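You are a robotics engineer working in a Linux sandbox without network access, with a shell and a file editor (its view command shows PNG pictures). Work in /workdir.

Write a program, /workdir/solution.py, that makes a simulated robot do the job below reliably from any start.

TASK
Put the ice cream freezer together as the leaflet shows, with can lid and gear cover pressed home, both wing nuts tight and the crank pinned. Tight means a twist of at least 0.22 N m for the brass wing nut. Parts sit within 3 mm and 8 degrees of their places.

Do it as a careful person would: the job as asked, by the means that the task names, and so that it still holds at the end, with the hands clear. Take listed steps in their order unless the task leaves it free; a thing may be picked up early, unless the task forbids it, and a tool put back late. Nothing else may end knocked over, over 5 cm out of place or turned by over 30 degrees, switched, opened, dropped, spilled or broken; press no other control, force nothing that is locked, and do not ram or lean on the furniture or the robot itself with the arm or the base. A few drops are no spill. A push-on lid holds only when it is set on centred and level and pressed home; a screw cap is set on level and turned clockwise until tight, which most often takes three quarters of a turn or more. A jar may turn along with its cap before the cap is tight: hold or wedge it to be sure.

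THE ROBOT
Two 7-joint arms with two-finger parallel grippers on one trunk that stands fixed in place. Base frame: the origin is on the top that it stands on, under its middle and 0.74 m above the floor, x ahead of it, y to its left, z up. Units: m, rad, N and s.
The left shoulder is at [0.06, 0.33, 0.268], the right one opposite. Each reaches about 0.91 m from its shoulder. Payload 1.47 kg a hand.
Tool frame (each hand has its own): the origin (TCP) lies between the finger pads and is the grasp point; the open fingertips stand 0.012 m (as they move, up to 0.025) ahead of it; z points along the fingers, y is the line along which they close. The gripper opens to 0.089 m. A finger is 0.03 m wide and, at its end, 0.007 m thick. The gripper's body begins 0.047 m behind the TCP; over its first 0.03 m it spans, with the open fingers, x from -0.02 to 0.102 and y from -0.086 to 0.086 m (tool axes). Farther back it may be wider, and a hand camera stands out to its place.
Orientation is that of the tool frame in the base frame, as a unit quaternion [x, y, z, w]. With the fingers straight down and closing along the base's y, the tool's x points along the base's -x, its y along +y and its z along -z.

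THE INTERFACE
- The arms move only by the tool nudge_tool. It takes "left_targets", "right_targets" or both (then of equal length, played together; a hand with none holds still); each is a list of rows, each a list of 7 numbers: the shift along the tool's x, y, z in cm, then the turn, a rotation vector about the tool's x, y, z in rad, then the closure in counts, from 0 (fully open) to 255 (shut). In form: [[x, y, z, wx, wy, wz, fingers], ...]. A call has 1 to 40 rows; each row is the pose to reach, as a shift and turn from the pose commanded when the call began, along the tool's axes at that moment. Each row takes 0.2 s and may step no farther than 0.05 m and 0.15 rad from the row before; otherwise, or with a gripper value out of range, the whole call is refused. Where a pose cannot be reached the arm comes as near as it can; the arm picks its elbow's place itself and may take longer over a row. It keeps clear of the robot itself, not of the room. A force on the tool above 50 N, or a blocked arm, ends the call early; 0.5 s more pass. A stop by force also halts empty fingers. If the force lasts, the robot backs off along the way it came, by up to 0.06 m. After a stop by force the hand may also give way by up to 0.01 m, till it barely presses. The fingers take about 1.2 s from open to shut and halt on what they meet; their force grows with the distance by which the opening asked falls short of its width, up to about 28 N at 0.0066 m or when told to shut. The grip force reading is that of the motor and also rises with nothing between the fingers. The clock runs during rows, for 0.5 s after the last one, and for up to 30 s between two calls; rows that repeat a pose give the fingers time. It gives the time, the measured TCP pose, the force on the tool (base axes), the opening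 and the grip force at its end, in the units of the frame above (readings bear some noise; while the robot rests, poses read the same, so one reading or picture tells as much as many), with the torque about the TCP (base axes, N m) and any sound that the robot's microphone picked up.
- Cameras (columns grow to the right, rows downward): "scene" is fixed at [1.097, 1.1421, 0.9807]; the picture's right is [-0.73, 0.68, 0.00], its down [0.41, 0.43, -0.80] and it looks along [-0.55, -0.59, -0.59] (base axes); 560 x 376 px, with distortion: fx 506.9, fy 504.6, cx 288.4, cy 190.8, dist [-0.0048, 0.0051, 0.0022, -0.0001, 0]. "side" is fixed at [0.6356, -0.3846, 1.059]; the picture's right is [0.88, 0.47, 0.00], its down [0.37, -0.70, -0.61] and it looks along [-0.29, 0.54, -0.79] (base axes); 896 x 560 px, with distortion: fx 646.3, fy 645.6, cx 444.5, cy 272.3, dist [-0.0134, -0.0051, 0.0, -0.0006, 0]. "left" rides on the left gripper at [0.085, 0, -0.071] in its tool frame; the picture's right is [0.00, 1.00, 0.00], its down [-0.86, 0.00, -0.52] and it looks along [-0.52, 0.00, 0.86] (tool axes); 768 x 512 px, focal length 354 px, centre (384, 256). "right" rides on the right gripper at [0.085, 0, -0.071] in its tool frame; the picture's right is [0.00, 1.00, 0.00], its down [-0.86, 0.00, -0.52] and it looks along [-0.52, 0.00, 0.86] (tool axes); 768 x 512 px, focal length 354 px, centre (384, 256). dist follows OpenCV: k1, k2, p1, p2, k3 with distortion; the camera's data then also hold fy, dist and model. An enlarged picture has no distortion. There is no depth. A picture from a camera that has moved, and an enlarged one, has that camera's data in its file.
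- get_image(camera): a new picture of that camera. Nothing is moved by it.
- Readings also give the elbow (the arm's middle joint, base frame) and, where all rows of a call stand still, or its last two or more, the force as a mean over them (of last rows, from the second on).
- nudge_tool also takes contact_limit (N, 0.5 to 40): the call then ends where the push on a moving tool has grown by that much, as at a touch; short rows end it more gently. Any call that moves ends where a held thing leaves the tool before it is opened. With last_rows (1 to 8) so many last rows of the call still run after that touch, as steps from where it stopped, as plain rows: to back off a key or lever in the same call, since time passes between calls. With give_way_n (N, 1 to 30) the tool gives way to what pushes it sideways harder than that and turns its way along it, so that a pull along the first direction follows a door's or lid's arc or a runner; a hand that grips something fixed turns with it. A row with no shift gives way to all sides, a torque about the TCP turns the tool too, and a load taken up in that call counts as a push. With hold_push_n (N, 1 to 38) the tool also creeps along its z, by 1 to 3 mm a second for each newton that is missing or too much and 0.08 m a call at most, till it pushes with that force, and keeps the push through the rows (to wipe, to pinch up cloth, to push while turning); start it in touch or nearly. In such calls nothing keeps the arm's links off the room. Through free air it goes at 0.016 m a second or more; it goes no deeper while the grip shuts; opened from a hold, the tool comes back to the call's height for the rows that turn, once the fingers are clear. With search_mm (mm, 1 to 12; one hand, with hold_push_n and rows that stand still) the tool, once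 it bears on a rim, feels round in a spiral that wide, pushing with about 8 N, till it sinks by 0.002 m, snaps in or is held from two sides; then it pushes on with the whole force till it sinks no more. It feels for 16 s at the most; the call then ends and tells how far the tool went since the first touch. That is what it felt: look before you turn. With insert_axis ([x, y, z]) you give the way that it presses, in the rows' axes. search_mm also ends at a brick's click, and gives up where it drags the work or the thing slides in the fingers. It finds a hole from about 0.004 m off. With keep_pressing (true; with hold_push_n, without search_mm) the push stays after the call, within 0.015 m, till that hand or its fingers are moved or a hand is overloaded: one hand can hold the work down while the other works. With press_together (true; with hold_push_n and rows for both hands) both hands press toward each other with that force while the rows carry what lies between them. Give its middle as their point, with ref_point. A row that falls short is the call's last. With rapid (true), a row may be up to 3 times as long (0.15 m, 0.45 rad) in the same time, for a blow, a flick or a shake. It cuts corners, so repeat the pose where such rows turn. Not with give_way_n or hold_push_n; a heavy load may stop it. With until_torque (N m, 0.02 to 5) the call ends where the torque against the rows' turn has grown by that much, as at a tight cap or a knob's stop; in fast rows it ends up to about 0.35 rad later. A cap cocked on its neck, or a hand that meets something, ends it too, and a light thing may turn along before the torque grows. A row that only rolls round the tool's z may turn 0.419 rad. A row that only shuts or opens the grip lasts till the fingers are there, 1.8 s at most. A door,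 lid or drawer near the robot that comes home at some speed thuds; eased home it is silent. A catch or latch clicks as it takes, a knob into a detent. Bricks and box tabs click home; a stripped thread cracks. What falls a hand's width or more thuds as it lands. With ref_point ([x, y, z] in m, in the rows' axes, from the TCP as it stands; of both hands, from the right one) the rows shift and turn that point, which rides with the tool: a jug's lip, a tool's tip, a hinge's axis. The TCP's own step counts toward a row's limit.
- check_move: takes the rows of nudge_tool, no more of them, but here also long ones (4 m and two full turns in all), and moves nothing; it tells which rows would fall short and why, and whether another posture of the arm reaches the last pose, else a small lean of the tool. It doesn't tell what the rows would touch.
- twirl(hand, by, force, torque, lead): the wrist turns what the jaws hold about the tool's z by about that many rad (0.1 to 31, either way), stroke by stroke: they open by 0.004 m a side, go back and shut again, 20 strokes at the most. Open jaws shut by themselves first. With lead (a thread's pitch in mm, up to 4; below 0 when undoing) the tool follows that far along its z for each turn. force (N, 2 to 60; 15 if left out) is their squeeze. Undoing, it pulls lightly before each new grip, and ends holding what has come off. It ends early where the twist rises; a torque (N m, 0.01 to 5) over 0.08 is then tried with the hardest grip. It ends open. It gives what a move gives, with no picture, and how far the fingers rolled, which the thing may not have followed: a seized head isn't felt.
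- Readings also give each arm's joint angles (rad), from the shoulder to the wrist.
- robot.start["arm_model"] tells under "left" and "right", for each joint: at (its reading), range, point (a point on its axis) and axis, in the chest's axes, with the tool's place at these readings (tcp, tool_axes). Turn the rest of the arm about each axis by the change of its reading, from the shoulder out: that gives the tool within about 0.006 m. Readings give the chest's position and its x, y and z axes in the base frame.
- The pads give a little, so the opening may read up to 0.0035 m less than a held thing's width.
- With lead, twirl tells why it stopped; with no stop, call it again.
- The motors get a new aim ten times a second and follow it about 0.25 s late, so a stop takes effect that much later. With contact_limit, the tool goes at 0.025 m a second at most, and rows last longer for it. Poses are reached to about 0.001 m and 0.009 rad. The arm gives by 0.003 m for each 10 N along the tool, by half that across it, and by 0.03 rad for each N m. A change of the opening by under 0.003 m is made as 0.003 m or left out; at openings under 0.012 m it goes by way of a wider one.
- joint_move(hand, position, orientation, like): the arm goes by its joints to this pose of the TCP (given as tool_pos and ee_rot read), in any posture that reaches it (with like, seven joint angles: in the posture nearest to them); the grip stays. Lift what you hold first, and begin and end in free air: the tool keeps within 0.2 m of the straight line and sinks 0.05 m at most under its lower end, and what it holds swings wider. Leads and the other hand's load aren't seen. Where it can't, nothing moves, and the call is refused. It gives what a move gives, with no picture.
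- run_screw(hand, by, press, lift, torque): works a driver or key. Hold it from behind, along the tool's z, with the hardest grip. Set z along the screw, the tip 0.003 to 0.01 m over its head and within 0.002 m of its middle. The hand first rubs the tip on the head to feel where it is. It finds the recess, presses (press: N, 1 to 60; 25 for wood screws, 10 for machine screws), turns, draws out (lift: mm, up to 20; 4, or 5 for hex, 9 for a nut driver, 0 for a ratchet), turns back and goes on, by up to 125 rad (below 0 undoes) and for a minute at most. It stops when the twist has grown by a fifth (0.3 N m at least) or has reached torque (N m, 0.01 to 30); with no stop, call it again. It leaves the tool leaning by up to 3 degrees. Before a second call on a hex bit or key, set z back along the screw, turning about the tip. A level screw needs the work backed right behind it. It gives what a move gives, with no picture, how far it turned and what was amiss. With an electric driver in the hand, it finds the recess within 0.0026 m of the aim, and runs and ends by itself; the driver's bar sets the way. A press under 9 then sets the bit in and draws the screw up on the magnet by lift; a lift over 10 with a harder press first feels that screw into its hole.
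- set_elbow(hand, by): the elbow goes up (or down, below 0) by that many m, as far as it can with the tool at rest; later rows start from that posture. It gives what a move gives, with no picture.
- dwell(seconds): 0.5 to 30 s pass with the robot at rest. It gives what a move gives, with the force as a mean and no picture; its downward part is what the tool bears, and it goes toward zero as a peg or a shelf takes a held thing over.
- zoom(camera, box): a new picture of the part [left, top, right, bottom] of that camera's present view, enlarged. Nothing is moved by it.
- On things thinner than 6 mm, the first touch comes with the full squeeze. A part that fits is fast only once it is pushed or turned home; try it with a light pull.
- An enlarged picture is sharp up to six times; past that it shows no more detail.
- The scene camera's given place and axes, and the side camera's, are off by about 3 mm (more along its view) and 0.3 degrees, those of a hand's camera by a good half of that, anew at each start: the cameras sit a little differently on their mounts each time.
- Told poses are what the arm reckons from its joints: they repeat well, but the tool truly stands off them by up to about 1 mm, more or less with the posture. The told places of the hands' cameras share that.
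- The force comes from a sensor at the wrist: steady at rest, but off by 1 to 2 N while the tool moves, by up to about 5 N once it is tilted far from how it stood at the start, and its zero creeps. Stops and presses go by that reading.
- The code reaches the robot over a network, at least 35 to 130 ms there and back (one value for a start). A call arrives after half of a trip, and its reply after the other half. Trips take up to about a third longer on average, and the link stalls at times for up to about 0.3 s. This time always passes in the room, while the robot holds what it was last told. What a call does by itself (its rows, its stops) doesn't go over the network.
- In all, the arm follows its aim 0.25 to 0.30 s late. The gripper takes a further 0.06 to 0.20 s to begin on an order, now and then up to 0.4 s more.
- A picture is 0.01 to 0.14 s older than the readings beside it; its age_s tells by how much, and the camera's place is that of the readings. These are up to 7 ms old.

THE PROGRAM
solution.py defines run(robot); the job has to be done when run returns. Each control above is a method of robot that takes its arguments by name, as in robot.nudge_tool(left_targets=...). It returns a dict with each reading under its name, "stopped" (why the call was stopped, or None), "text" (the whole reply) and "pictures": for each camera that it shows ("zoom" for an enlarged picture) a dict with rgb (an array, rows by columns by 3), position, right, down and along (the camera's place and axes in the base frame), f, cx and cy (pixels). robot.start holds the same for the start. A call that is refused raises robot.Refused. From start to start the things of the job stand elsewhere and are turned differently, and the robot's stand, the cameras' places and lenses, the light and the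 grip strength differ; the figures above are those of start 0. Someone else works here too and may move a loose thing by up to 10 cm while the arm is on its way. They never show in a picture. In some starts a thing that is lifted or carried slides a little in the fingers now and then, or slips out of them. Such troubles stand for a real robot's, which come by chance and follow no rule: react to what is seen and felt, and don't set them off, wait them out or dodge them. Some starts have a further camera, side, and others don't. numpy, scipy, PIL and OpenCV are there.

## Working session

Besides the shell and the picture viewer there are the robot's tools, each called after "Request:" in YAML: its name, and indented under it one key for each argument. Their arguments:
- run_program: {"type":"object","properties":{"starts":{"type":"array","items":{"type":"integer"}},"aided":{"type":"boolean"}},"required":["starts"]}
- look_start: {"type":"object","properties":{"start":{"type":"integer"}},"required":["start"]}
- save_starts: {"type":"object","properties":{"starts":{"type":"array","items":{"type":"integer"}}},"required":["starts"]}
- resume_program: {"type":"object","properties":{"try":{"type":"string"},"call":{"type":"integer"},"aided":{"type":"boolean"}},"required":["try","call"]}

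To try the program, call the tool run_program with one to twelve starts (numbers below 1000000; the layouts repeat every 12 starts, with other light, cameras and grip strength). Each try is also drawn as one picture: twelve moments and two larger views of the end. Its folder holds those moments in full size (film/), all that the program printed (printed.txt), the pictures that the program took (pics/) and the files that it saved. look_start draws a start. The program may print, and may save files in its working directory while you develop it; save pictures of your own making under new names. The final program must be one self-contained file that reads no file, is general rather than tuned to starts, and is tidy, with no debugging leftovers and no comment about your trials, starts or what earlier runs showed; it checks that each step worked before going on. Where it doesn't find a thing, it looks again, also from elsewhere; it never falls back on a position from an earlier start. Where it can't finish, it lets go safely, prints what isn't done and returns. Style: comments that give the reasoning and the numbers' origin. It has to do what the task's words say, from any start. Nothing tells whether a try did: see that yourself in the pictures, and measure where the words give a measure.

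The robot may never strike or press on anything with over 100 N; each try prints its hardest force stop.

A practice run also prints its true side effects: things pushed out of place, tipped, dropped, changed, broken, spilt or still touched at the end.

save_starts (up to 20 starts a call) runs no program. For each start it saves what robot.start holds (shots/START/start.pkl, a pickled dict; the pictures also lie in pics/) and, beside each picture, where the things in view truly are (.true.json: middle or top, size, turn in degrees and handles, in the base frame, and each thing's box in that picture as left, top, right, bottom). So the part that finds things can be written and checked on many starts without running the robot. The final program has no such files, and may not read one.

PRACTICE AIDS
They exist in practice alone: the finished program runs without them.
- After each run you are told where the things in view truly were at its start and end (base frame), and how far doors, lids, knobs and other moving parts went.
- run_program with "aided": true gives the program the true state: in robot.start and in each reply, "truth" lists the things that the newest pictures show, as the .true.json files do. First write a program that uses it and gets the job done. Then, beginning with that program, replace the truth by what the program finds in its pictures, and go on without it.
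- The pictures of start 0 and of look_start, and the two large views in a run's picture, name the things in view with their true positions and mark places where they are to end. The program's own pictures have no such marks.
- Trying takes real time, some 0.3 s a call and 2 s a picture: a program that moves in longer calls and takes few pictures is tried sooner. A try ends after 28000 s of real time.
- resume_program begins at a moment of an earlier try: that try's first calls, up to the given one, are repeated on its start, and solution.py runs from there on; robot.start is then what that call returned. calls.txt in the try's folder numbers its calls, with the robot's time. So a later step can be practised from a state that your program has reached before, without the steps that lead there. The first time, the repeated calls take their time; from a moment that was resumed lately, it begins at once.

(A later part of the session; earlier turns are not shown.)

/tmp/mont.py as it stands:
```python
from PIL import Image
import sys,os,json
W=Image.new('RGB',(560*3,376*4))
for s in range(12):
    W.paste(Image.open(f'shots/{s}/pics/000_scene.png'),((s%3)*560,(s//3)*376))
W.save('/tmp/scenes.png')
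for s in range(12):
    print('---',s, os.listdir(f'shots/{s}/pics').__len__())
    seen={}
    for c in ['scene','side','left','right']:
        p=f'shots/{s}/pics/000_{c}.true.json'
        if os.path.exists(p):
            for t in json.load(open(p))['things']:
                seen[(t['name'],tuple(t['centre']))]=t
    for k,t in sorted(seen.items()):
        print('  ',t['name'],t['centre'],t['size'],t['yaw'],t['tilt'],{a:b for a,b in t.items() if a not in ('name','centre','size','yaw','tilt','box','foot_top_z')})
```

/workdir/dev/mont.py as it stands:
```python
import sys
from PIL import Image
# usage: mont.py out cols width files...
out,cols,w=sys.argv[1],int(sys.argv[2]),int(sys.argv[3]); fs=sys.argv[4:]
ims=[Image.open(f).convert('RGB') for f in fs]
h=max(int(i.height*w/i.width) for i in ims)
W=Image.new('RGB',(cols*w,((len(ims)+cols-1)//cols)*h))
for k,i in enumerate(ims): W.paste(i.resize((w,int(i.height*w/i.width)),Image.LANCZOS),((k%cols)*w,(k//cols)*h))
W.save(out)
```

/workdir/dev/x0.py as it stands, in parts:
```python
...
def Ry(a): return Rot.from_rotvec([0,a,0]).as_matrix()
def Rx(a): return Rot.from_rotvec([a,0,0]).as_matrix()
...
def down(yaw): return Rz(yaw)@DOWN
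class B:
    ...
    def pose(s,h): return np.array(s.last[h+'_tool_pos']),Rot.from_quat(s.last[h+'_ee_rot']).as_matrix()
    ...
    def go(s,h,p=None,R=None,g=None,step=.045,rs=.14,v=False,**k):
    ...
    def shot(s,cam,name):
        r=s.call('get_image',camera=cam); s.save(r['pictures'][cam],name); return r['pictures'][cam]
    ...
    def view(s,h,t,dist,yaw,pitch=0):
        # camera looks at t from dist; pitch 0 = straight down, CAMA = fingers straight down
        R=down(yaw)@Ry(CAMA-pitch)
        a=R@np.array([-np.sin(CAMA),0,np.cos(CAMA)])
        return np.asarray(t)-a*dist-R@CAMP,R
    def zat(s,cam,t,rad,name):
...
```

```bash
cd /workdir; cat > dev/kin.py <<'E'
import numpy as np
from scipy.spatial.transform import Rotation as Rot
def rotv(w): return Rot.from_rotvec(w).as_matrix()
def logR(R): return Rot.from_matrix(R).as_rotvec()
def skew(a): return np.array([[0,-a[2],a[1]],[a[2],0,-a[0]],[-a[1],a[0],0]])
class Chain:
    def __init__(s,start,hand):
        m=start['arm_model'][hand]; C=np.array(start['chest axes']).T; c=np.array(start['chest position'])
        P=np.array(m['point'])@C.T+c; A=np.array(m['axis'])@C.T; A/=np.linalg.norm(A,axis=1)[:,None]
        tcp=C@m['tcp']+c; T=Rot.from_matrix(C@np.array(m['tool_axes']).T).as_matrix()
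        for i,a in enumerate(m['at']):
            R=rotv(-a*A[i]); P[i+1:]=(P[i+1:]-P[i])@R.T+P[i]; A[i+1:]=A[i+1:]@R.T; tcp=R@(tcp-P[i])+P[i]; T=R@T
        s.P,s.A,s.tcp,s.T=P,A,tcp,T; s.lo,s.hi=np.array(m['range']).T
        s.K=np.array([skew(a) for a in A]); s.K2=s.K@s.K
    def frames(s,Q):
        Q=np.atleast_2d(Q); n=len(Q); Rs=np.empty((n,8,3,3)); ts=np.empty((n,8,3)); Rs[:,0]=np.eye(3); ts[:,0]=0
        L=np.eye(3)+np.sin(Q)[...,None,None]*s.K+(1-np.cos(Q))[...,None,None]*s.K2
        for i in range(7):
            Rs[:,i+1]=Rs[:,i]@L[:,i]; ts[:,i+1]=ts[:,i]+(Rs[:,i]-Rs[:,i+1])@s.P[i]
        return Rs,ts
    def fk(s,Q,jac=False):
        Rs,ts=s.frames(Q); p=Rs[:,7]@s.tcp+ts[:,7]; R=Rs[:,7]@s.T
        if not jac: return p,R
        a=np.einsum('nkij,kj->nki',Rs[:,:7],s.A); o=np.einsum('nkij,kj->nki',Rs[:,:7],s.P)+ts[:,:7]
        return p,R,np.concatenate([np.cross(a,p[:,None]-o),a],2).transpose(0,2,1)
    def ik(s,p,R,Q,it=40,margin=.03):
        Q=np.array(np.atleast_2d(Q),float)
        for _ in range(it):
            pp,RR,J=s.fk(Q,True)
            e=np.concatenate([p-pp,Rot.from_matrix(R@RR.transpose(0,2,1)).as_rotvec()*.2],1); J[:,3:]*=.2
            err=np.linalg.norm(e,axis=1)
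            if err.max()<2e-5: break
            lam=(1e-5+.05*err**2+.002*err)[:,None,None]
            d=(J.transpose(0,2,1)@np.linalg.solve(J@J.transpose(0,2,1)+lam*np.eye(6),e[...,None]))[...,0]
            d*=np.minimum(1,.5/(np.abs(d).max(1)+1e-9))[:,None]
            Q=np.clip(Q+d,s.lo+margin,s.hi-margin)
        return Q,err
E
cat dev/x0.py dev/kin.py - > solution.py <<'E'
def run(robot):
    b=B(robot); h='right'; ch={k:Chain(robot.start,k) for k in('left','right')}
    def q(h): return np.array(b.last[h+'_joint angles'])
    def natural(h,p,R):
        sg=1 if h=='right' else -1; a=np.arctan2(p[1]-ch[h].P[0,1],p[0]-.06)
        S=np.array([[sg*a,0,0,1.6,0,1.5,t] for t in(-2.5,-1,0,1,2.5)]); Q,e=ch[h].ik(np.array(p),R,S); i=np.argmin(e*100+np.abs(Q-S)[:,:6].sum(1)+.01*abs(Q[:,6])); return Q[i]
    log=[]
    def jm(h,p,R):
        l=natural(h,p,R); t=b.last['time_s']; t0=time.time(); print('like',l); b.jm(h,p,R,like=[float(x) for x in l]); print('   dt',b.last['time_s']-t,time.time()-t0,b.pose(h)[0]-p,logR(b.pose(h)[1]@R.T), 'fk',ch[h].fk(q(h))[0]-b.pose(h)[0])
    jm('left',[.4,.35,.40],down(0))
    jm('right',[.4,-.3,.40],down(0))
    for c in('scene','side'): b.shot(c,'rob0'+c)
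    r=robot.check_move(right_targets=[[5,0,0,0,0,0,0],[10,0,0,0,0,0,0]]); print(r)
    for p,R in [([.4,-.3,.2],down(0)),([.4,-.3,.4],down(0)),([.4,-.1,.4],down(0)),([.4,-.1,.4],down(0)),([.4,-.3,.4],down(0)),([.4,-.3,.4],down(1)),([.4,-.3,.4],down(1)@Ry(.8)),([.4,-.3,.2],down(1)@Ry(.8)),([.4,-.3,.4],down(1)@Ry(-.8)),([.4,-.3,.4],down(0)),([.55,-.3,.3],down(0)),([.3,-.3,.3],down(0)@Rx(.7))]:
        q0=q(h); p0,R0=b.pose(h); Q=q0; w=logR(R@R0.T)
        for t in np.linspace(0,1,15)[1:]: Q,e=ch[h].ik(p0+(p-p0)*t,rotv(w*t)@R0,Q)
        t=b.last['time_s']; t0=time.time();b.go(h,p,R); print('nudge',q(h),'pred diff',q(h)-Q[0],'err',(b.pose(h)[0]-p)*1000,logR(b.pose(h)[1]@R.T),b.last['time_s']-t,time.time()-t0)
    # look at the left gripper with the right camera
    jm('left',[.45,.12,.42],down(0))
    p,R=b.view('right',[.45,.12,.52],.36,np.pi/2,1.5); jm('right',p,R); b.shot('right','grip0')
    b.go('left',R=down(np.pi/2)); b.shot('right','grip1')
    b.go('left',g=255); b.shot('right','grip2')
    for g in (255,230,200,170,128,64,0):
        b.go('left',g=g); print(g,b.last['left_width'],b.last['left_grasp_force']); b.shot('left',f'fing{g}')
    for c in('scene','side'): b.shot(c,'rob1'+c)
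E
```

```text
(no output)
```

Request:
run_program:
  starts: [0]

```text
start 0: the program ran to its end; ended at 67 s after 40 calls; force stops 0; side effects: none; picture: runs/005_start0/film.png
truly, at the start (base frame, m): ice cream tub middle [0.242, 0.261, 0.11], turned 90.0 degrees; cream can middle [0.042, 0.171, 0.078], turned 103.0 degrees; ice cream dasher middle [0.411, 0.138, 0.032], turned -89.0 degrees; gear frame middle [0.265, 0.463, 0.016], turned 90.0 degrees; bevel gear middle [0.39, 0.649, 0.013], turned -170.0 degrees; freezer crank middle [0.381, 0.489, 0.013], turned 78.0 degrees; crank pin middle [0.186, 0.603, 0.02], turned 10.0 degrees; cream can lid middle [0.333, -0.172, 0.014], turned 166.0 degrees; brass wing nut middle [0.321, 0.106, 0.009], turned -39.0 degrees; brass wing nut middle [0.48, 0.41, 0.009], turned -79.0 degrees; gear cover middle [0.186, 0.696, 0.018], turned 83.0 degrees; pin block middle [0.382, 0.57, 0.014], turned 90.0 degrees
truly, at the end (base frame, m): ice cream tub middle [0.242, 0.261, 0.11], turned 90.0 degrees; cream can middle [0.042, 0.171, 0.078], turned 103.0 degrees; ice cream dasher middle [0.411, 0.138, 0.032], turned -89.0 degrees; gear frame middle [0.265, 0.463, 0.016], turned 90.0 degrees; bevel gear middle [0.39, 0.649, 0.013], turned -170.0 degrees; freezer crank middle [0.381, 0.489, 0.013], turned 78.0 degrees; crank pin middle [0.186, 0.603, 0.02], turned 10.0 degrees; cream can lid middle [0.333, -0.172, 0.014], turned 166.0 degrees; brass wing nut middle [0.321, 0.106, 0.009], turned -39.0 degrees; brass wing nut middle [0.48, 0.41, 0.009], turned -79.0 degrees; gear cover middle [0.186, 0.696, 0.018], turned 83.0 degrees
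1640625
nudge [ 0.354 -0.209  0.208  1.765  0.042  1.578 -2.587] pred diff [ 0.0005 -0.0031  0.0015  0.0045  0.     -0.0048 -0.0016] err [-0.4  0.9  0.2] [ 0.002 -0.004  0.004] 1.6999999999999993 1.4145557880401611
nudge [ 0.183 -0.428 -0.075  1.958 -0.024  1.616 -3.021] pred diff [-0.0318  0.0022  0.0171 -0.0024  0.0144  0.0062 -0.0089] err [-0.9 -1.   0.2] [ 0.006  0.008 -0.006] 1.5999999999999979 1.235124111175537
nudge [ 1.979 -1.229 -0.712  1.855 -0.876  2.201 -3.06 ] pred diff [-0.0509  0.0354 -0.0177  0.0152  0.0226 -0.0465 -0.0357] err [ 0.2  0.3 -0.5] [-0.0033 -0.0064 -0.0011] 3.200000000000003 2.237708568572998
nudge [ 2.471 -0.918 -1.203  1.452 -0.848  2.731 -3.061] pred diff [-0.0235  0.0329 -0.0209  0.0098  0.013  -0.028  -0.0367] err [-1.  -0.2  0.3] [0.0025 0.0043 0.0009] 2.099999999999998 1.6975371837615967
nudge [ 2.377 -1.363 -1.307  1.911 -1.04   2.524 -2.801] pred diff [ 0.0356 -0.1221  0.0589 -0.0168 -0.0403  0.1027  0.0744] err [ 0.7 -0.8 -0.7] [-0.0038 -0.0013  0.0024] 1.9000000000000021 1.4233851432800293
nudge [ 1.99  -1.998 -0.393  2.314 -1.141  1.904 -3.011] pred diff [ 0.0212 -0.0034  0.0141 -0.0031 -0.0074  0.0152  0.008 ] err [0.1 1.  0.7] [-0.0023  0.0009 -0.0001] 3.799999999999997 2.8208250999450684
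nudge [ 1.963 -1.218 -0.721  1.854 -0.867  2.187 -2.068] pred diff [ 0.0019 -0.0064  0.0019  0.0036 -0.0055  0.0002  0.0057] err [ 0.6 -0.1 -0.3] [ 0.    -0.006 -0.004] 2.5 2.0832486152648926
nudge [ 2.162 -1.295 -1.066  1.677 -1.203  2.023 -2.293] pred diff [ 0.0046 -0.0059  0.0004 -0.0013 -0.0021  0.0058 -0.0034] err [-0.3  0.8 -1.7] [0.    0.006 0.006] 1.7000000000000028 1.254636526107788
nudge [ 1.979 -1.012 -0.812  2.323 -0.796  2.323 -1.773] pred diff [-0.0052  0.0011  0.0019  0.0021  0.002  -0.0036  0.0026] err [-0.6 -0.1 -0.1] [ 0.0021 -0.0032 -0.0031] 1.8999999999999986 1.4314634799957275
like [ 0.4938 -0.0717  0.      1.5679 -0.      1.6453 -2.6477]
jm left [0.45 0.12 0.42] None [0.485, -0.073, 0.005, 1.569, 0.003, 1.648, -2.655] 
   dt 7.200000000000003 5.348750114440918 [-0.0001  0.0012 -0.0003] [-0.002  0.004 -0.002] fk [[-0.0004  0.0001  0.0002]]
like [ 0.4299 -0.2178 -0.3671  1.5853  0.8776  1.6343  1.7571]
jm right [ 0.45   -0.1321  0.574 ] None [0.429, -0.216, -0.367, 1.585, 0.878, 1.635, 1.754] 
   dt 4.799999999999997 4.05933690071106 [ 0.0004  0.0002 -0.0003] [-0.001  -0.0013  0.0025] fk [[ 0.0001 -0.0002 -0.0004]]
255 0.0 17.5
230 0.01 0.1
200 0.0187 0.1
170 0.03 0.1
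128 0.0439 0.0
64 0.0668 0.1
0 0.0888 0.1
```

```bash
cd /workdir/runs/005_start0; head -9 printed.txt | cut -c1-700; python3 ../../dev/mont.py /tmp/a.png 3 640 grip0.png grip1.png grip2.png fing255.png fing200.png rob1side.png
```

```text
like [-0.2352 -0.4347  0.1281  1.962   0.0538  1.6111  3.0243]
jm left [0.4  0.35 0.4 ] None [-0.248, -0.436, 0.136, 1.963, 0.056, 1.611, 3.023] 
   dt 2.0 1.488724708557129 [-0.0002  0.0002 -0.0002] [0.    0.002 0.004] fk [[-0.      0.0007  0.    ]]
like [ 0.1706 -0.4288 -0.0601  1.9605 -0.025   1.6093 -3.0243]
jm right [ 0.4 -0.3  0.4] None [0.145, -0.431, -0.04, 1.965, -0.017, 1.604, -3.03] 
   dt 7.4 5.46668267250061 [ 0.0003  0.0004 -0.0005] [ 0.    -0.004 -0.004] fk [[-0.0002  0.0002 -0.    ]]
{'stopped': None, 'text': 'every row is in reach', 'every row is in reach': '', 'pictures': {}}
nudge [ 0.169 -0.412 -0.077  2.522 -0.035  1.033 -3.028] pred diff [ 0.0014 -0.0043 -0.0029  0.0004 -0.0008  0.0059 -0.0037] err [-1.  -0.5  1. ] [0.    0.002 0.004] 2.5 1.297419786453247
nudge [ 0.201 -0.431 -0.082  1.965 -0.033  1.607 -3.019] pred diff [ 0.0178 -0.0018 -0.0128  0.0045 -0.0042 -0.0024  0.0035] err [-0.1  0.1 -1.3] [0.    0.    0.004] 1.6999999999999993 1.3147053718566895
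```

View /tmp/a.png

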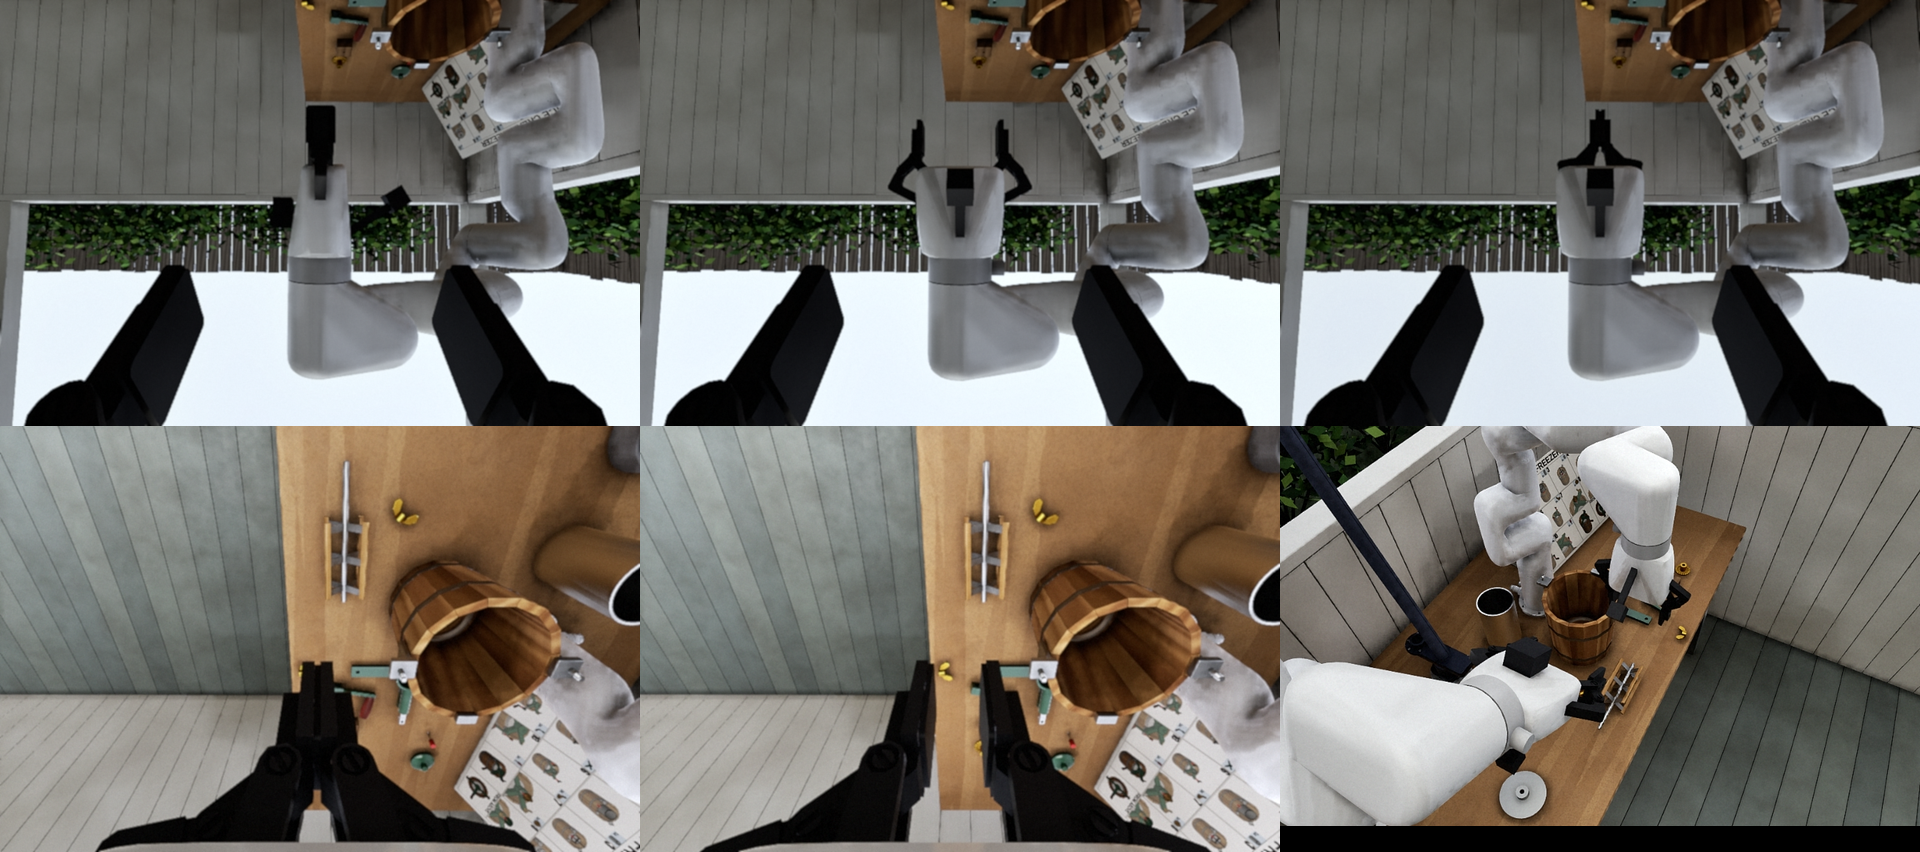

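```bash
cd /workdir; cat > dev/viz.py <<'E'
import numpy as np, json, cv2
from scipy.spatial.transform import Rotation as Rot
np.set_printoptions(precision=4,suppress=True,linewidth=170)
class Cam:
    def __init__(s,name):
        s.j=j=json.load(open(name+'.json')); s.img=cv2.imread(name+'.png'); s.c=np.array(j['position']); s.M=np.array([j['right'],j['down'],j['along']]); s.f=j['f']; s.fy=j.get('fy',s.f); s.cx=j['cx']; s.cy=j['cy']
    def pr(s,P):
        q=(np.asarray(P)-s.c)@s.M.T; return np.stack([s.cx+s.f*q[...,0]/q[...,2],s.cy+s.fy*q[...,1]/q[...,2]],-1)
    def z(s,P): return (np.asarray(P)-s.c)@s.M[2]
    def ray(s,u,v): return np.array([(u-s.cx)/s.f,(v-s.cy)/s.fy,1])@s.M
    def at(s,u,v,z=0):
        r=s.ray(u,v); return s.c+r*(z-s.c[2])/r[2]
    def tool(s,h): st=s.j['state']; return np.array(st[h+'_tool_pos']),Rot.from_quat(st[h+'_ee_rot']).as_matrix()
    def rect(s,o,ex,ey,xr,yr,sc,step=.01,grid=True):
        xs=np.arange(xr[0],xr[1],1/sc); ys=np.arange(yr[0],yr[1],1/sc)
        P=o+xs[None,:,None]*ex+ys[:,None,None]*ey; uv=(s.pr(P)-.5).astype(np.float32)
        im=cv2.remap(s.img,uv[...,0],uv[...,1],cv2.INTER_CUBIC); ov=im.copy()
        if grid:
            for x in np.arange(np.ceil(xr[0]/step),xr[1]/step):
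                u=int(round((x*step-xr[0])*sc)); cv2.line(ov,(u,0),(u,len(ys)),(0,255,255) if x%5 else (255,0,255),1); cv2.putText(im,'%g'%round(x*step*1000),(u+1,12),0,.35,(0,0,255)); cv2.putText(ov,'%g'%round(x*step*1000),(u+1,12),0,.35,(0,0,255))
            for y in np.arange(np.ceil(yr[0]/step),yr[1]/step):
                v=int(round((y*step-yr[0])*sc)); cv2.line(ov,(0,v),(len(xs),v),(0,255,255) if y%5 else (255,0,255),1); cv2.putText(im,'%g'%round(y*step*1000),(1,v-1),0,.35,(0,0,255)); cv2.putText(ov,'%g'%round(y*step*1000),(1,v-1),0,.35,(0,0,255))
        return cv2.addWeighted(im,.7,ov,.3,0)
E
cat > /tmp/g.py <<'E'
import sys; sys.path.insert(0,'dev')
from viz import *
o=[]
for n,ax in(('grip0',0),('grip1',1),('grip2',1)):
    c=Cam('runs/005_start0/'+n); c.img=(255*(c.img/255.)**.6).astype(np.uint8); p,R=c.tool('left'); o.append(c.rect(p,R[:,ax],R[:,2],(-.12,.13),(-.31,.04),2400))
cv2.imwrite('/tmp/a.png',np.hstack(o))
E
python3 /tmp/g.py
```

```text
(no output)
```

View /tmp/a.png

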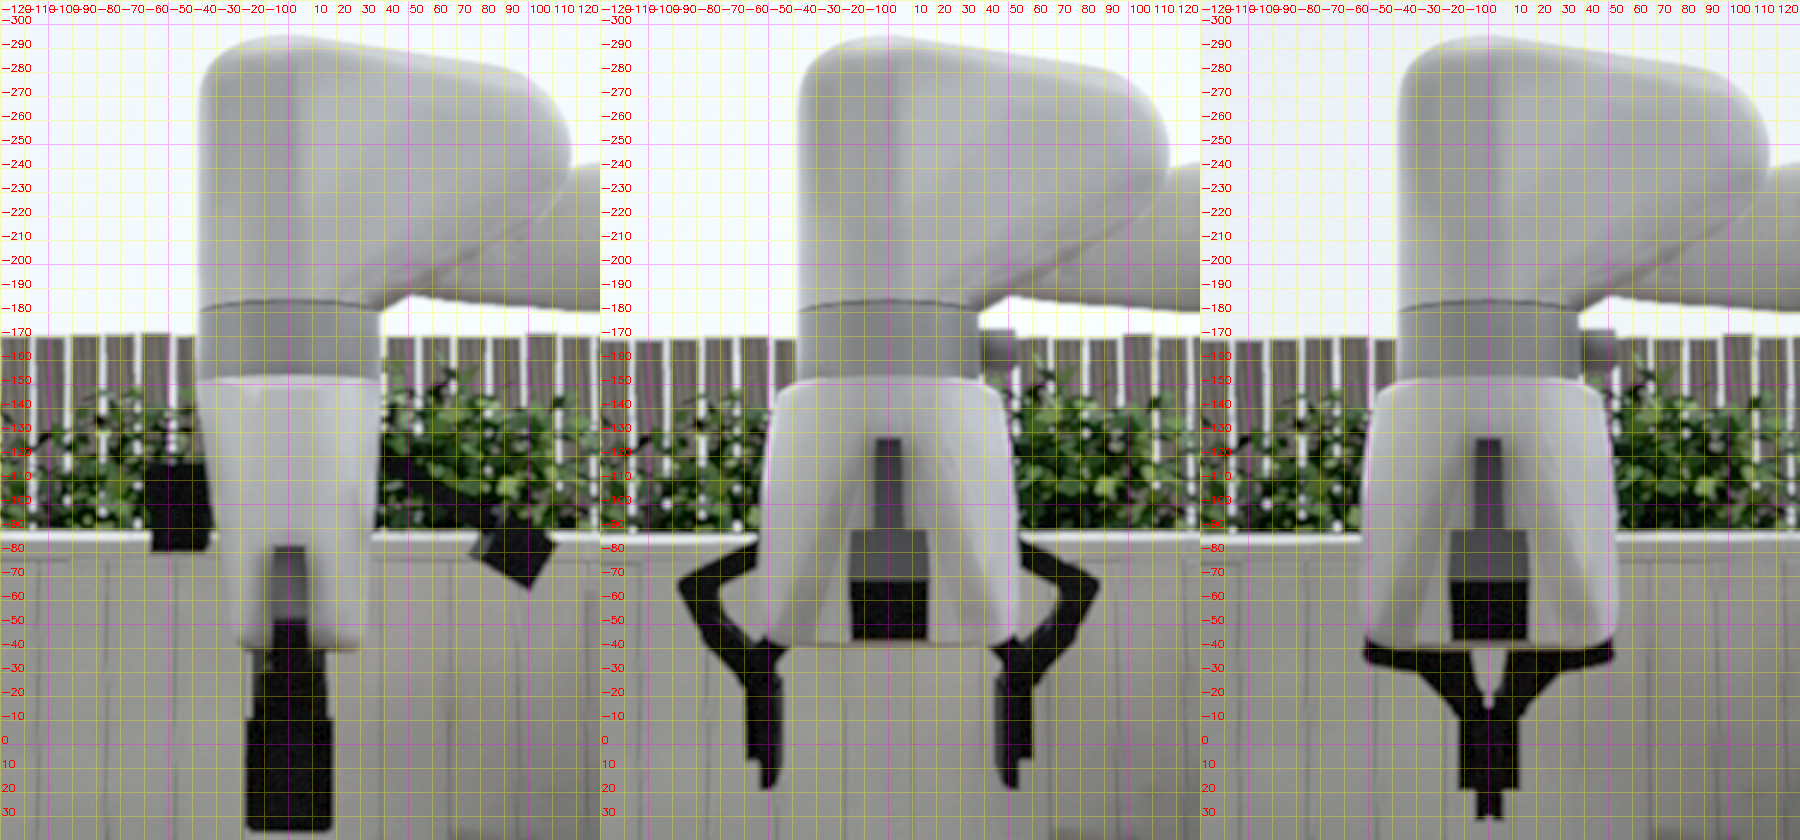

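```bash
cd /workdir; cat >> dev/x0.py <<'E'
def natural(ch,h,p,R,near=None):
    sg=1 if h=='right' else -1; a=np.arctan2(p[1]-ch[h].P[0,1],p[0]-.06)
    S=np.array([[sg*a,0,0,1.6,t5,t6,t] for t in(-2.5,-1,0,1,2.5) for t5,t6 in((0,1.5),(1.2,1.2),(-1.2,1.2),(0,.3))]); Q,e=ch[h].ik(np.array(p),R,S,margin=.1)
    i=np.argmin(e*1000+np.abs(Q[:,2])+.5*np.abs(Q[:,4])+.05*abs(Q[:,6])); return Q[i],e[i]
def jmn(b,ch,h,p,R):
    l,e=natural(ch,h,p,R)
    if e>1e-3: print('unreachable',h,p); return None
    return b.jm(h,p,R,like=[float(x) for x in l])
E
cat dev/x0.py dev/kin.py - > solution.py <<'E'
def run(robot):
    b=B(robot); ch={k:Chain(robot.start,k) for k in('left','right')}
    def jq(h,q):
        p,R=ch[h].fk(np.array(q,float)); b.jm(h,p[0],R[0],like=[float(x) for x in q])
    def look(h,t,d,yaw,pit,name,rad=None):
        p,R=b.view(h,t,d,yaw,pit)
        if jmn(b,ch,h,p,R) is None: return
        if rad: b.zat(h,t,rad,name)
        else: b.shot(h,name)
    jmn(b,ch,'right',[.45,-.33,.45],down(0))
    # right arm as the subject, left camera looks along -y
    jq('right',[0,0,0,1.7,0,1.7,0])
    jmn(b,ch,'left',[.35,.3,.5],down(0))
    look('left',[.25,-.33,.45],.62,-np.pi/2,1.45,'arm0')
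    jq('right',[-np.pi/2,0,0,1.7,0,1.7,0])
    b.shot('left','arm1')
    for c in('scene','side'): b.shot(c,'arm1'+c)
    jq('right',[0,0,np.pi/2-1,1.7,0,1.7,0]);b.shot('left','arm2')
    jq('right',[0,0,0,2.4,0,1.2,0]);b.shot('left','arm3')
    for c in('scene','side'): b.shot(c,'arm3'+c)
    jmn(b,ch,'right',[.35,-.4,.45],down(0))
    T={t['name']:t for t in robot.start['truth']}
    c=np.array([.242,.261,.19])
    jmn(b,ch,'left',[.35,.3,.5],down(0))
    look('left',c,.30,np.pi,0,'tub0',.13); b.zat('left',c*[1,1,0],.09,'tub0b')
    look('left',c,.30,np.pi,.9,'tub1',.13); b.zat('left',c+[.105,0,0],.035,'tub1b')
    look('left',c,.30,-np.pi/2,.9,'tub2',.15); b.zat('left',c+[.105,0,0],.035,'tub2b'); b.zat('left',c+[0,.09,0],.035,'tub2c')
    look('left',c+[.1,0,0],.22,-np.pi/2,1.35,'tub3',.03); b.shot('left','tub3b')
    jmn(b,ch,'left',[.35,.5,.45],down(-np.pi/2))
    c=np.array([.265,.463,.016])
    look('left',c,.33,np.pi,0,'frame0',.125)
    look('left',c,.33,np.pi,.9,'frame1',.11);b.zat('left',c+[0,.06,0],.035,'frame1b');b.zat('left',c+[0,-.055,0],.035,'frame1c')
    jmn(b,ch,'left',[.3,.55,.35],down(-np.pi/2))
    look('left',c,.30,-np.pi/2,.8,'frame2',.11);b.zat('left',c+[0,.06,0],.035,'frame2b');b.zat('left',c+[0,-.055,0],.035,'frame2c')
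    jmn(b,ch,'left',[.3,.55,.45],down(-np.pi/2))
    jmn(b,ch,'right',[.35,-.1,.35],down(0))
    c=np.array([.411,.138,.032])
    look('right',c,.3,0.,0,'dash0',.11)
    look('right',c,.3,np.pi/2,.9,'dash1',.08)
    look('right',c,.3,np.pi*.85,.8,'dash2',.1)
    c=np.array([.321,.106,.009])
    look('right',c,.22,np.radians(51),0,'nut0',.03)
    look('right',c,.22,np.radians(51),.9,'nut1',.03)
    look('right',c,.22,np.radians(141),.9,'nut2',.03)
    c=np.array([.333,-.172,.014])
    look('right',c,.22,np.pi/2,0,'lid0',.06)
    look('right',c,.24,np.pi/2,1.,'lid1',.06)
    jmn(b,ch,'right',[.3,-.1,.4],down(np.pi/2))
    c=np.array([.042,.171,.155])
    look('right',c+[.04,0,0],.25,np.pi,.3,'can0',.09)
    jmn(b,ch,'right',[.3,-.1,.4],down(np.pi/2))
E
```

```text
(no output)
```

Request:
run_program:
  starts: [0]
  aided: true

```text
start 0: the program ran to its end; ended at 109 s after 60 calls; force stops 0; side effects: none; picture: runs/006_start0/film.png
truly, at the start (base frame, m): ice cream tub middle [0.242, 0.261, 0.11], turned 90.0 degrees; cream can middle [0.042, 0.171, 0.078], turned 103.0 degrees; ice cream dasher middle [0.411, 0.138, 0.032], turned -89.0 degrees; gear frame middle [0.265, 0.463, 0.016], turned 90.0 degrees; bevel gear middle [0.39, 0.649, 0.013], turned -170.0 degrees; freezer crank middle [0.381, 0.489, 0.013], turned 78.0 degrees; crank pin middle [0.186, 0.603, 0.02], turned 10.0 degrees; cream can lid middle [0.333, -0.172, 0.014], turned 166.0 degrees; brass wing nut middle [0.321, 0.106, 0.009], turned -39.0 degrees; brass wing nut middle [0.48, 0.41, 0.009], turned -79.0 degrees; gear cover middle [0.186, 0.696, 0.018], turned 83.0 degrees; pin block middle [0.382, 0.57, 0.014], turned 90.0 degrees
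truly, at the end (base frame, m): ice cream tub middle [0.244, 0.256, 0.11], turned 89.0 degrees; cream can middle [0.042, 0.171, 0.078], turned 103.0 degrees; ice cream dasher middle [0.411, 0.138, 0.032], turned -89.0 degrees; gear frame middle [0.265, 0.463, 0.016], turned 90.0 degrees; bevel gear middle [0.39, 0.649, 0.013], turned -170.0 degrees; freezer crank middle [0.381, 0.489, 0.013], turned 78.0 degrees; crank pin middle [0.186, 0.603, 0.02], turned 10.0 degrees; cream can lid middle [0.333, -0.172, 0.014], turned 166.0 degrees; brass wing nut middle [0.321, 0.106, 0.009], turned -39.0 degrees; brass wing nut middle [0.48, 0.41, 0.009], turned -79.0 degrees; gear cover middle [0.186, 0.696, 0.018], turned 83.0 degrees; pin block middle [0.382, 0.57, 0.014], turned 90.0 degrees; leaflet middle [-0.043, 0.623, 0.133], turned 85.0 degrees
4 N / stops so far: 4 / stopped (left hand): the arm was blocked (upper arm on something outside); the commanded pose is now the measured one
unreachable right [0.447  0.138  0.2273]
jm right [0.411  0.0074 0.1816] stopped (left hand): the arm was blocked (upper arm on something outside); the commanded pose is now the measured one [0.274, -0.218, 0.014, 2.068, 0.241, 1.211, 2.283] the left upper arm leant on something, up to 147 N / hardest press of base, trunk or arm so far: 97 N / stops so far: 5 / stopped (left hand): the arm was blocked (upper arm on something outside); the commanded pose is now the measured one
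jm right [0.5135 0.0858 0.1939] None [0.663, 0.63, -0.009, 1.255, 0.237, 1.375, 1.066] hardest press of base, trunk or arm so far: 97 N / stops so far: 5
jm right [0.3437 0.134  0.1243] stopped (left hand): the arm was blocked (upper arm on something outside); the commanded pose is now the measured one [0.81, 0.869, 0.279, 1.058, -0.105, 1.745, -2.616] the left upper arm leant on something, up to 70 N / hardest press of base, trunk or arm so far: 97 N / stops so far: 6 / stopped (left hand): the arm was blocked (upper arm on something outside); the commanded pose is now the measured one
jm right [0.2783 0.0532 0.1088] stopped (left hand): the arm was blocked (upper arm on something outside); the commanded pose is now the measured one [0.826, 0.695, 0.218, 1.347, -0.096, 1.449, -2.63] the left upper arm leant on something, up to 130 N / hardest press of base, trunk or arm so far: 97 N / stops so far: 7 / stopped (left hand): the arm was blocked (upper arm on something outside); the commanded pose is now the measured one
jm right [0.3738 0.0633 0.1088] None [0.773, 0.298, -0.005, 2.037, 0.456, 0.904, 1.145] hardest press of base, trunk or arm so far: 97 N / stops so far: 7
jm right [ 0.333  -0.136   0.1293] None [0.819, 0.01, 0.026, 2.339, -0.37, 1.236, 2.62] hardest press of base, trunk or arm so far: 97 N / stops so far: 7
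jm right [ 0.333  -0.2664  0.1174] None [-0.033, -0.457, -0.033, 2.855, 0.595, 0.869, 1.086] hardest press of base, trunk or arm so far: 97 N / stops so far: 7
jm right [ 0.3 -0.1  0.4] None [0.784, -0.457, -0.014, 1.983, -0.009, 1.616, 2.34] hardest press of base, trunk or arm so far: 97 N / stops so far: 7
jm refused [0.0905 0.171  0.3044] it found no way there; nothing moved
jm right [ 0.3 -0.1  0.4] None [0.784, -0.456, -0.014, 1.981, -0.007, 1.618, 2.34] hardest press of base, trunk or arm so far: 97 N / stops so far: 7
```

```bash
cd /workdir/runs/006_start0; grep "jm left" printed.txt | cut -c1-260; cat > /tmp/g.py <<'E'
import sys; sys.path.insert(0,'/workdir/dev')
from viz import *
o=[]
for n in('arm0','arm1','arm3'):
    c=Cam(n); print(c.c); c.img=(255*(c.img/255.)**.7).astype(np.uint8); o.append(c.rect(np.array([.06,-.33,0]),np.array([1,0,0]),np.array([0,0,-1]),(-.16,.52) if n!='arm1' else (-.2,.2),(-.75,.0),1100,step=.02))
cv2.imwrite('/tmp/a.png',np.hstack(o))
E
python3 /tmp/g.py
```

```text
jm left [0.35 0.3  0.5 ] None [0.372, -0.456, -0.161, 1.66, -0.077, 1.929, -2.943] 
jm left [0.25   0.1772 0.5478] None [-0.272, -0.806, -0.035, 2.04, 0.951, 2.011, 1.669] 
jm left [0.35 0.3  0.5 ] None [0.377, -0.454, -0.164, 1.66, -0.075, 1.929, -2.939] 
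jm left [0.206  0.261  0.3853] None [1.642, -1.401, -0.012, 2.52, -0.616, 1.986, 1.379] 
jm left [0.3726 0.261  0.3396] None [0.161, -0.229, 0.007, 1.93, 0.063, 1.794, 0.173] 
jm left [0.242  0.3916 0.3396] None [-0.66, -0.831, -0.03, 2.389, 0.267, 1.806, 0.927] 
jm left [0.342  0.3656 0.2504] None [-0.51, -0.339, -0.127, 2.424, 0.585, 1.588, 0.794] 
jm left [0.35 0.5  0.45] None [-0.543, -0.393, 0.009, 1.784, 0.0, 1.749, 1.04] 
jm left [0.4191 0.463  0.1842] None [-0.316, 0.035, 0.023, 2.1, -0.103, 1.353, -0.257] 
jm left [0.3  0.55 0.35] stopped (left hand): the arm was blocked; the commanded pose is now the measured one [-0.674, -0.482, -0.03, 2.173, -0.016, 1.468, 0.75] the left upper arm leant on something, up to 69 N / hardest press of base, trunk or arm so far: 66
jm left [0.265  0.578  0.1779] stopped (left hand): the arm was blocked (upper arm on something outside); the commanded pose is now the measured one [-0.674, -0.466, -0.038, 2.185, -0.01, 1.45, 0.744] the left upper arm leant on something, up to 120 N / hardes
jm left [0.3  0.55 0.45] stopped (left hand): the arm was blocked (upper arm on something outside); the commanded pose is now the measured one [-0.674, -0.468, -0.031, 2.187, -0.005, 1.457, 0.742] the left upper arm leant on something, up to 64 N / hardest pre
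[0.2497 0.2866 0.5244]
[0.2498 0.2866 0.5244]
[0.2498 0.2864 0.5243]
```

View /tmp/a.png

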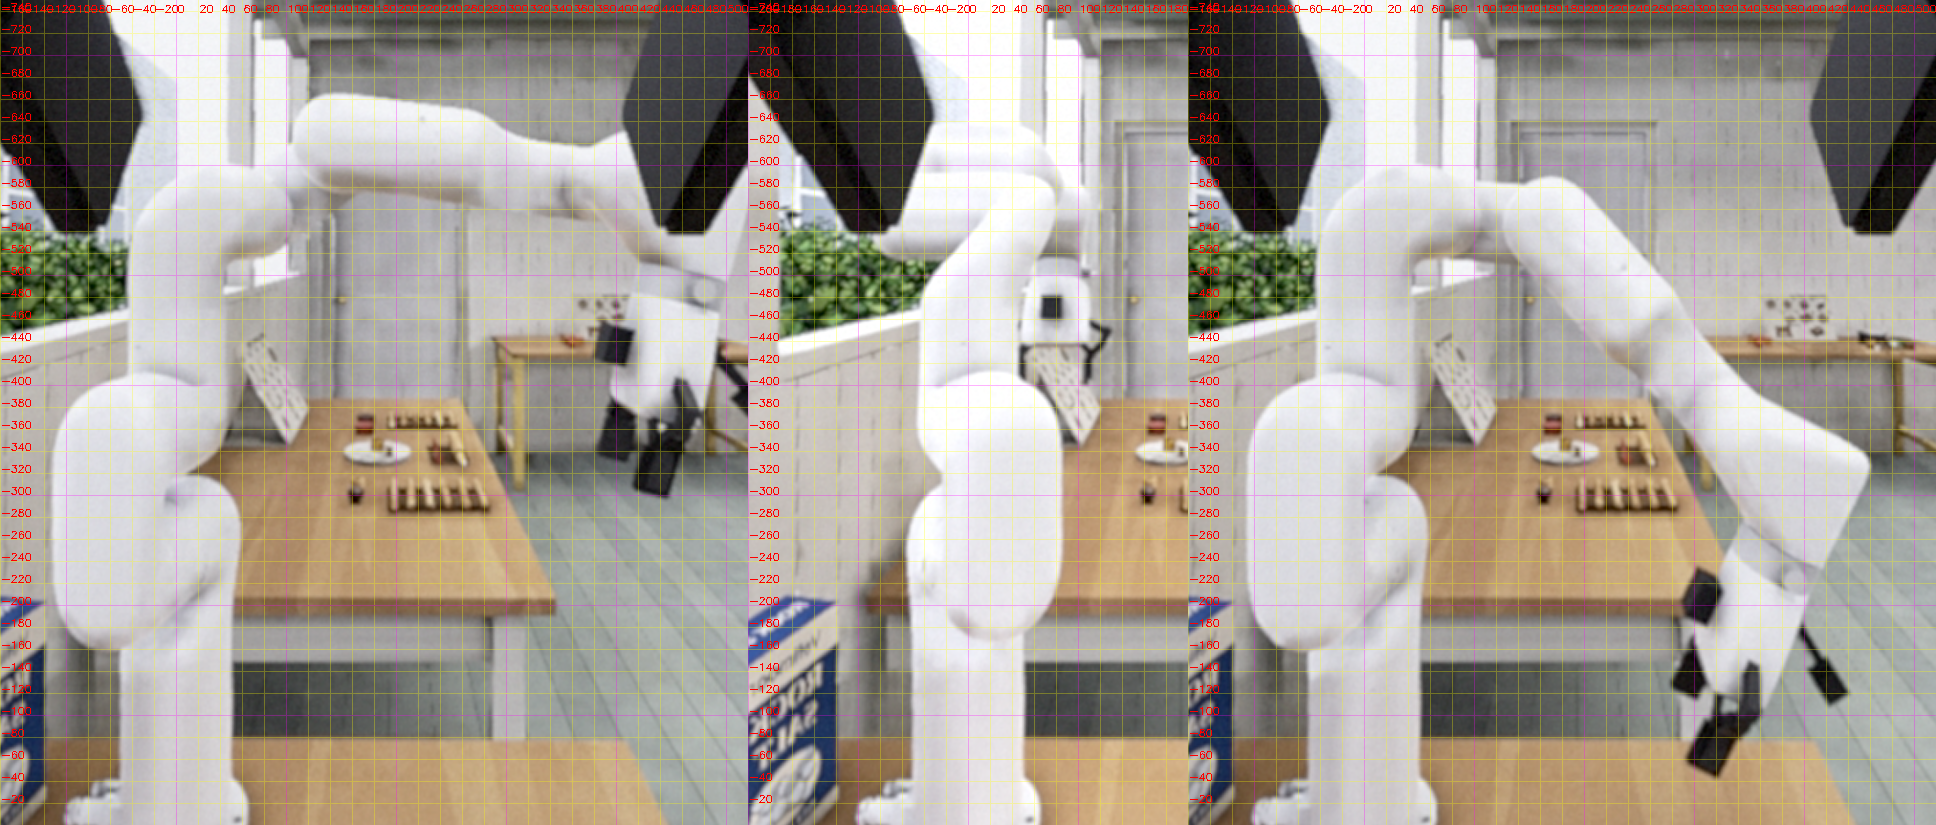

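```bash
cd /workdir/runs/006_start0; grep "jm right" printed.txt | cut -c1-160 | head -7; cat > /workdir/dev/ov.py <<'E'
import sys,pickle; sys.path.insert(0,'/workdir/dev')
from viz import *
from kin import *
st=pickle.load(open('/workdir/shots/0/start.pkl','rb')); ch={h:Chain(st,h) for h in('left','right')}
# link, from, to (zero posture, relative to the foot; y toward the robot's middle), radius, count
L=[(0,(0,0,.03),(0,0,.2),.052,4),(1,(0,-.0,.267),(0,.04,.267),.052,2),
 (2,(0,.1,.255),(0,.1,.37),.055,4),(2,(0,.05,.385),(0,0,.39),.05,2),(2,(0,0,.44),(0,0,.44),.046,1),
 (3,(0,0,.47),(.02,.03,.55),.046,3),(3,(.0525,.03,.56),(.0525,.03,.56),.046,1),
 (4,(.0525,-.06,.56),(-.025,-.05,.6),.046,3),(4,(-.025,-.04,.63),(-.025,0,.74),.046,3),
 (5,(-.025,0,.77),(-.025,.03,.9),.042,4),
 (6,(-.025,-.01,.903),(-.101,0,.903),.045,3),(6,(-.101,0,.95),(-.101,0,.98),.04,2)]
def spheres(h,q):
    Rs,ts=ch[h].frames(np.array(q)); o=[]; sg=1 if h=='right' else -1
    for k,a,b,r,n in L:
        for t in np.linspace(0,1,n):
            x=(np.array(a)*(1-t)+np.array(b)*t)*[1,sg,1]+ch[h].P[0]*[1,1,0]; o.append((Rs[0,k]@x+ts[0,k],r,k))
    return o
def draw(name,state=None,sc=1.5):
    c=Cam(name); s=state or c.j['state']; im=cv2.resize(c.img,None,fx=sc,fy=sc,interpolation=cv2.INTER_CUBIC)
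    for h in ch:
        for x,r,k in spheres(h,s[h+'_joint angles']):
            if c.z(x)>.25:
                d=(x-c.c)/np.linalg.norm(x-c.c); e1=np.cross(d,[0,0,1]); e1/=np.linalg.norm(e1); e2=np.cross(d,e1); a=np.linspace(0,6.3,30)[:,None]
                cv2.polylines(im,[(c.pr(x+r*(np.cos(a)*e1+np.sin(a)*e2))*sc).astype(np.int32)],1,[(0,0,0),(255,0,0),(0,0,255),(0,160,0),(255,0,255),(0,128,255),(255,128,0)][k],1,cv2.LINE_AA)
    return im
if __name__=='__main__':
    a=[draw(n,sc=1.6)[120:720,330:830] for n in('arm0','arm1','arm2')]
    b=np.hstack([draw('arm1side',sc=1.5)[:600,250:750],draw('arm3scene',sc=2.)[:600,350:850],draw('arm1scene',sc=2.)[:600,350:850]])
    cv2.imwrite('/tmp/a.png',np.vstack([np.hstack(a),b]))
E
python3 /workdir/dev/ov.py
```

```text
jm right [ 0.45 -0.33  0.45] None [0.857, -0.293, -0.67, 1.618, -0.182, 1.754, -2.971] 
jm right [ 0.4724 -0.3301  0.3357] None [0.248, 0.002, -0.248, 1.698, 0.002, 1.703, -0.002] 
jm right [ 0.0597 -0.7426  0.3357] None [-0.576, -0.002, -0.997, 1.702, 0.002, 1.7, 0.0] 
jm right [ 0.407  -0.1072  0.3357] None [0.464, -0.002, 0.106, 1.702, -0.003, 1.698, 0.0] 
jm right [ 0.3598 -0.3301  0.1058] None [0.166, 0.002, -0.166, 2.398, 0.002, 1.199, -0.007] 
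jm right [ 0.35 -0.4   0.45] None [-0.269, -0.508, 0.023, 1.868, 0.01, 1.78, 2.892] 
jm right [ 0.35 -0.1   0.35] stopped (left hand): the arm was blocked (upper arm on something outside); the commanded pose is now the measured one [-0.215, -0.5
```

View /tmp/a.png

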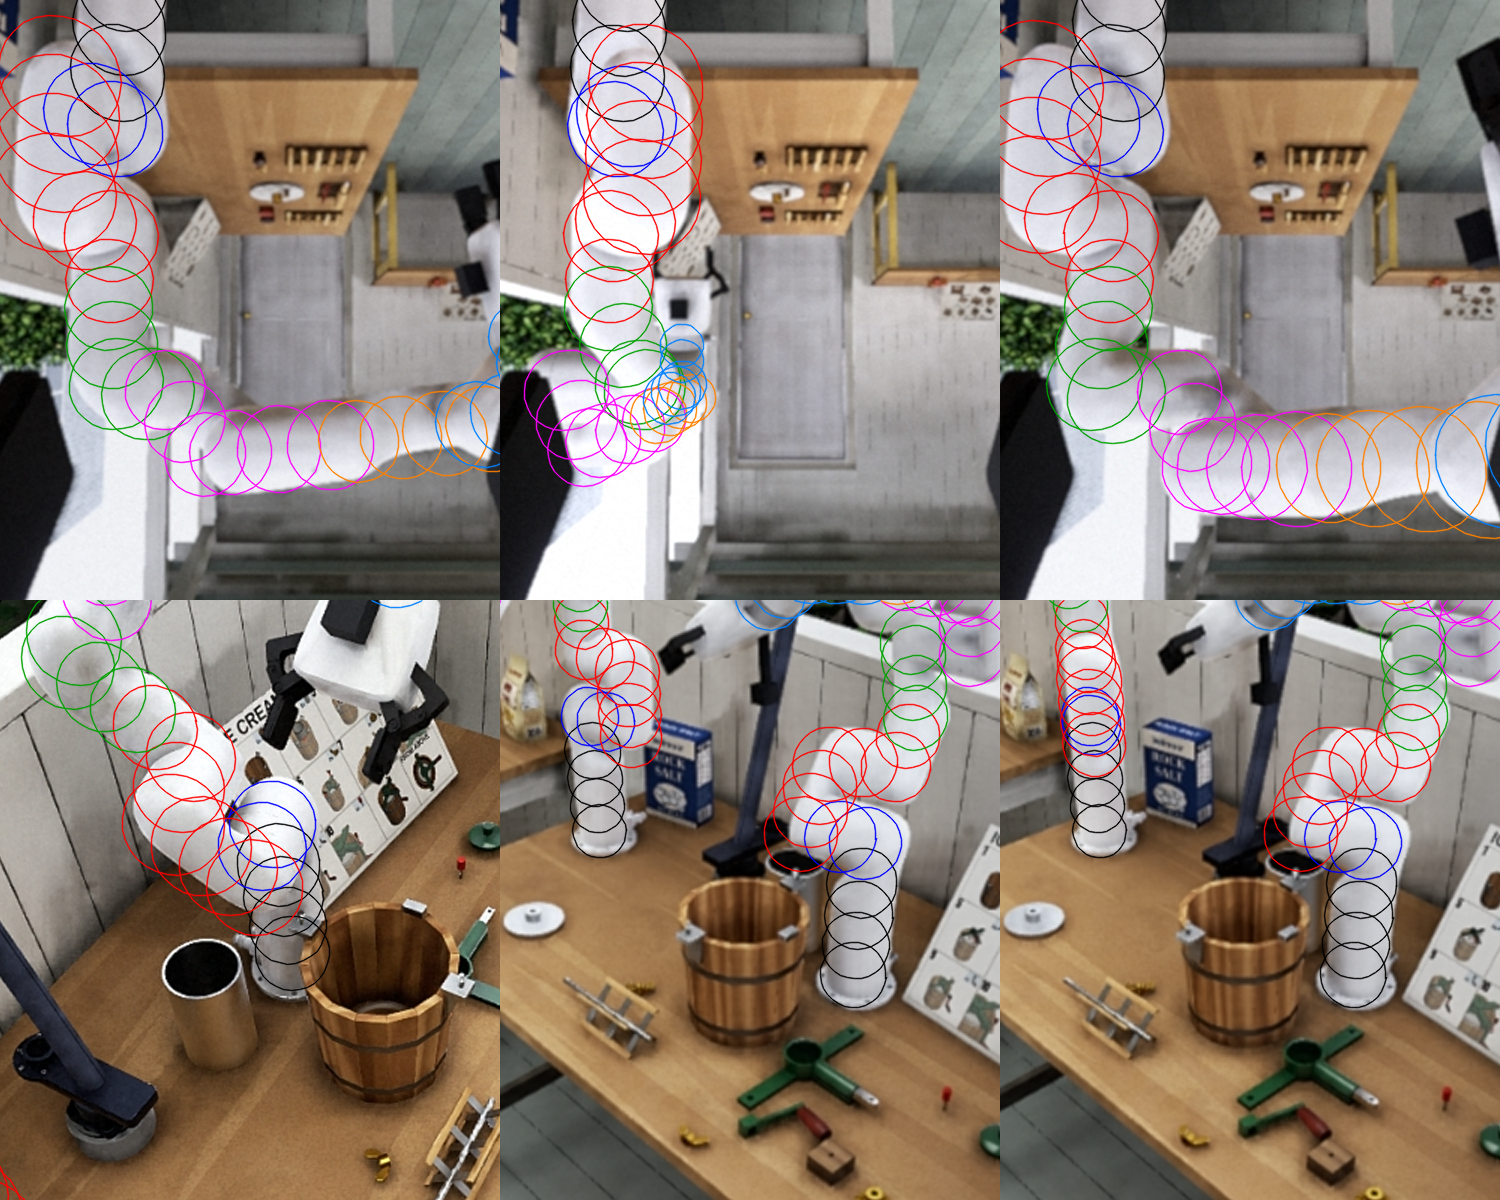

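```bash
cd /workdir/runs/006_start0; python3 ../../dev/mont.py /tmp/a.png 4 480 tub0.png tub0b.png tub1.png tub1b.png tub2.png tub2b.png tub2c.png tub3.png frame1.png frame1b.png frame1c.png dash2.png nut0.png nut1.png nut2.png lid1.png
```

```text
(no output)
```

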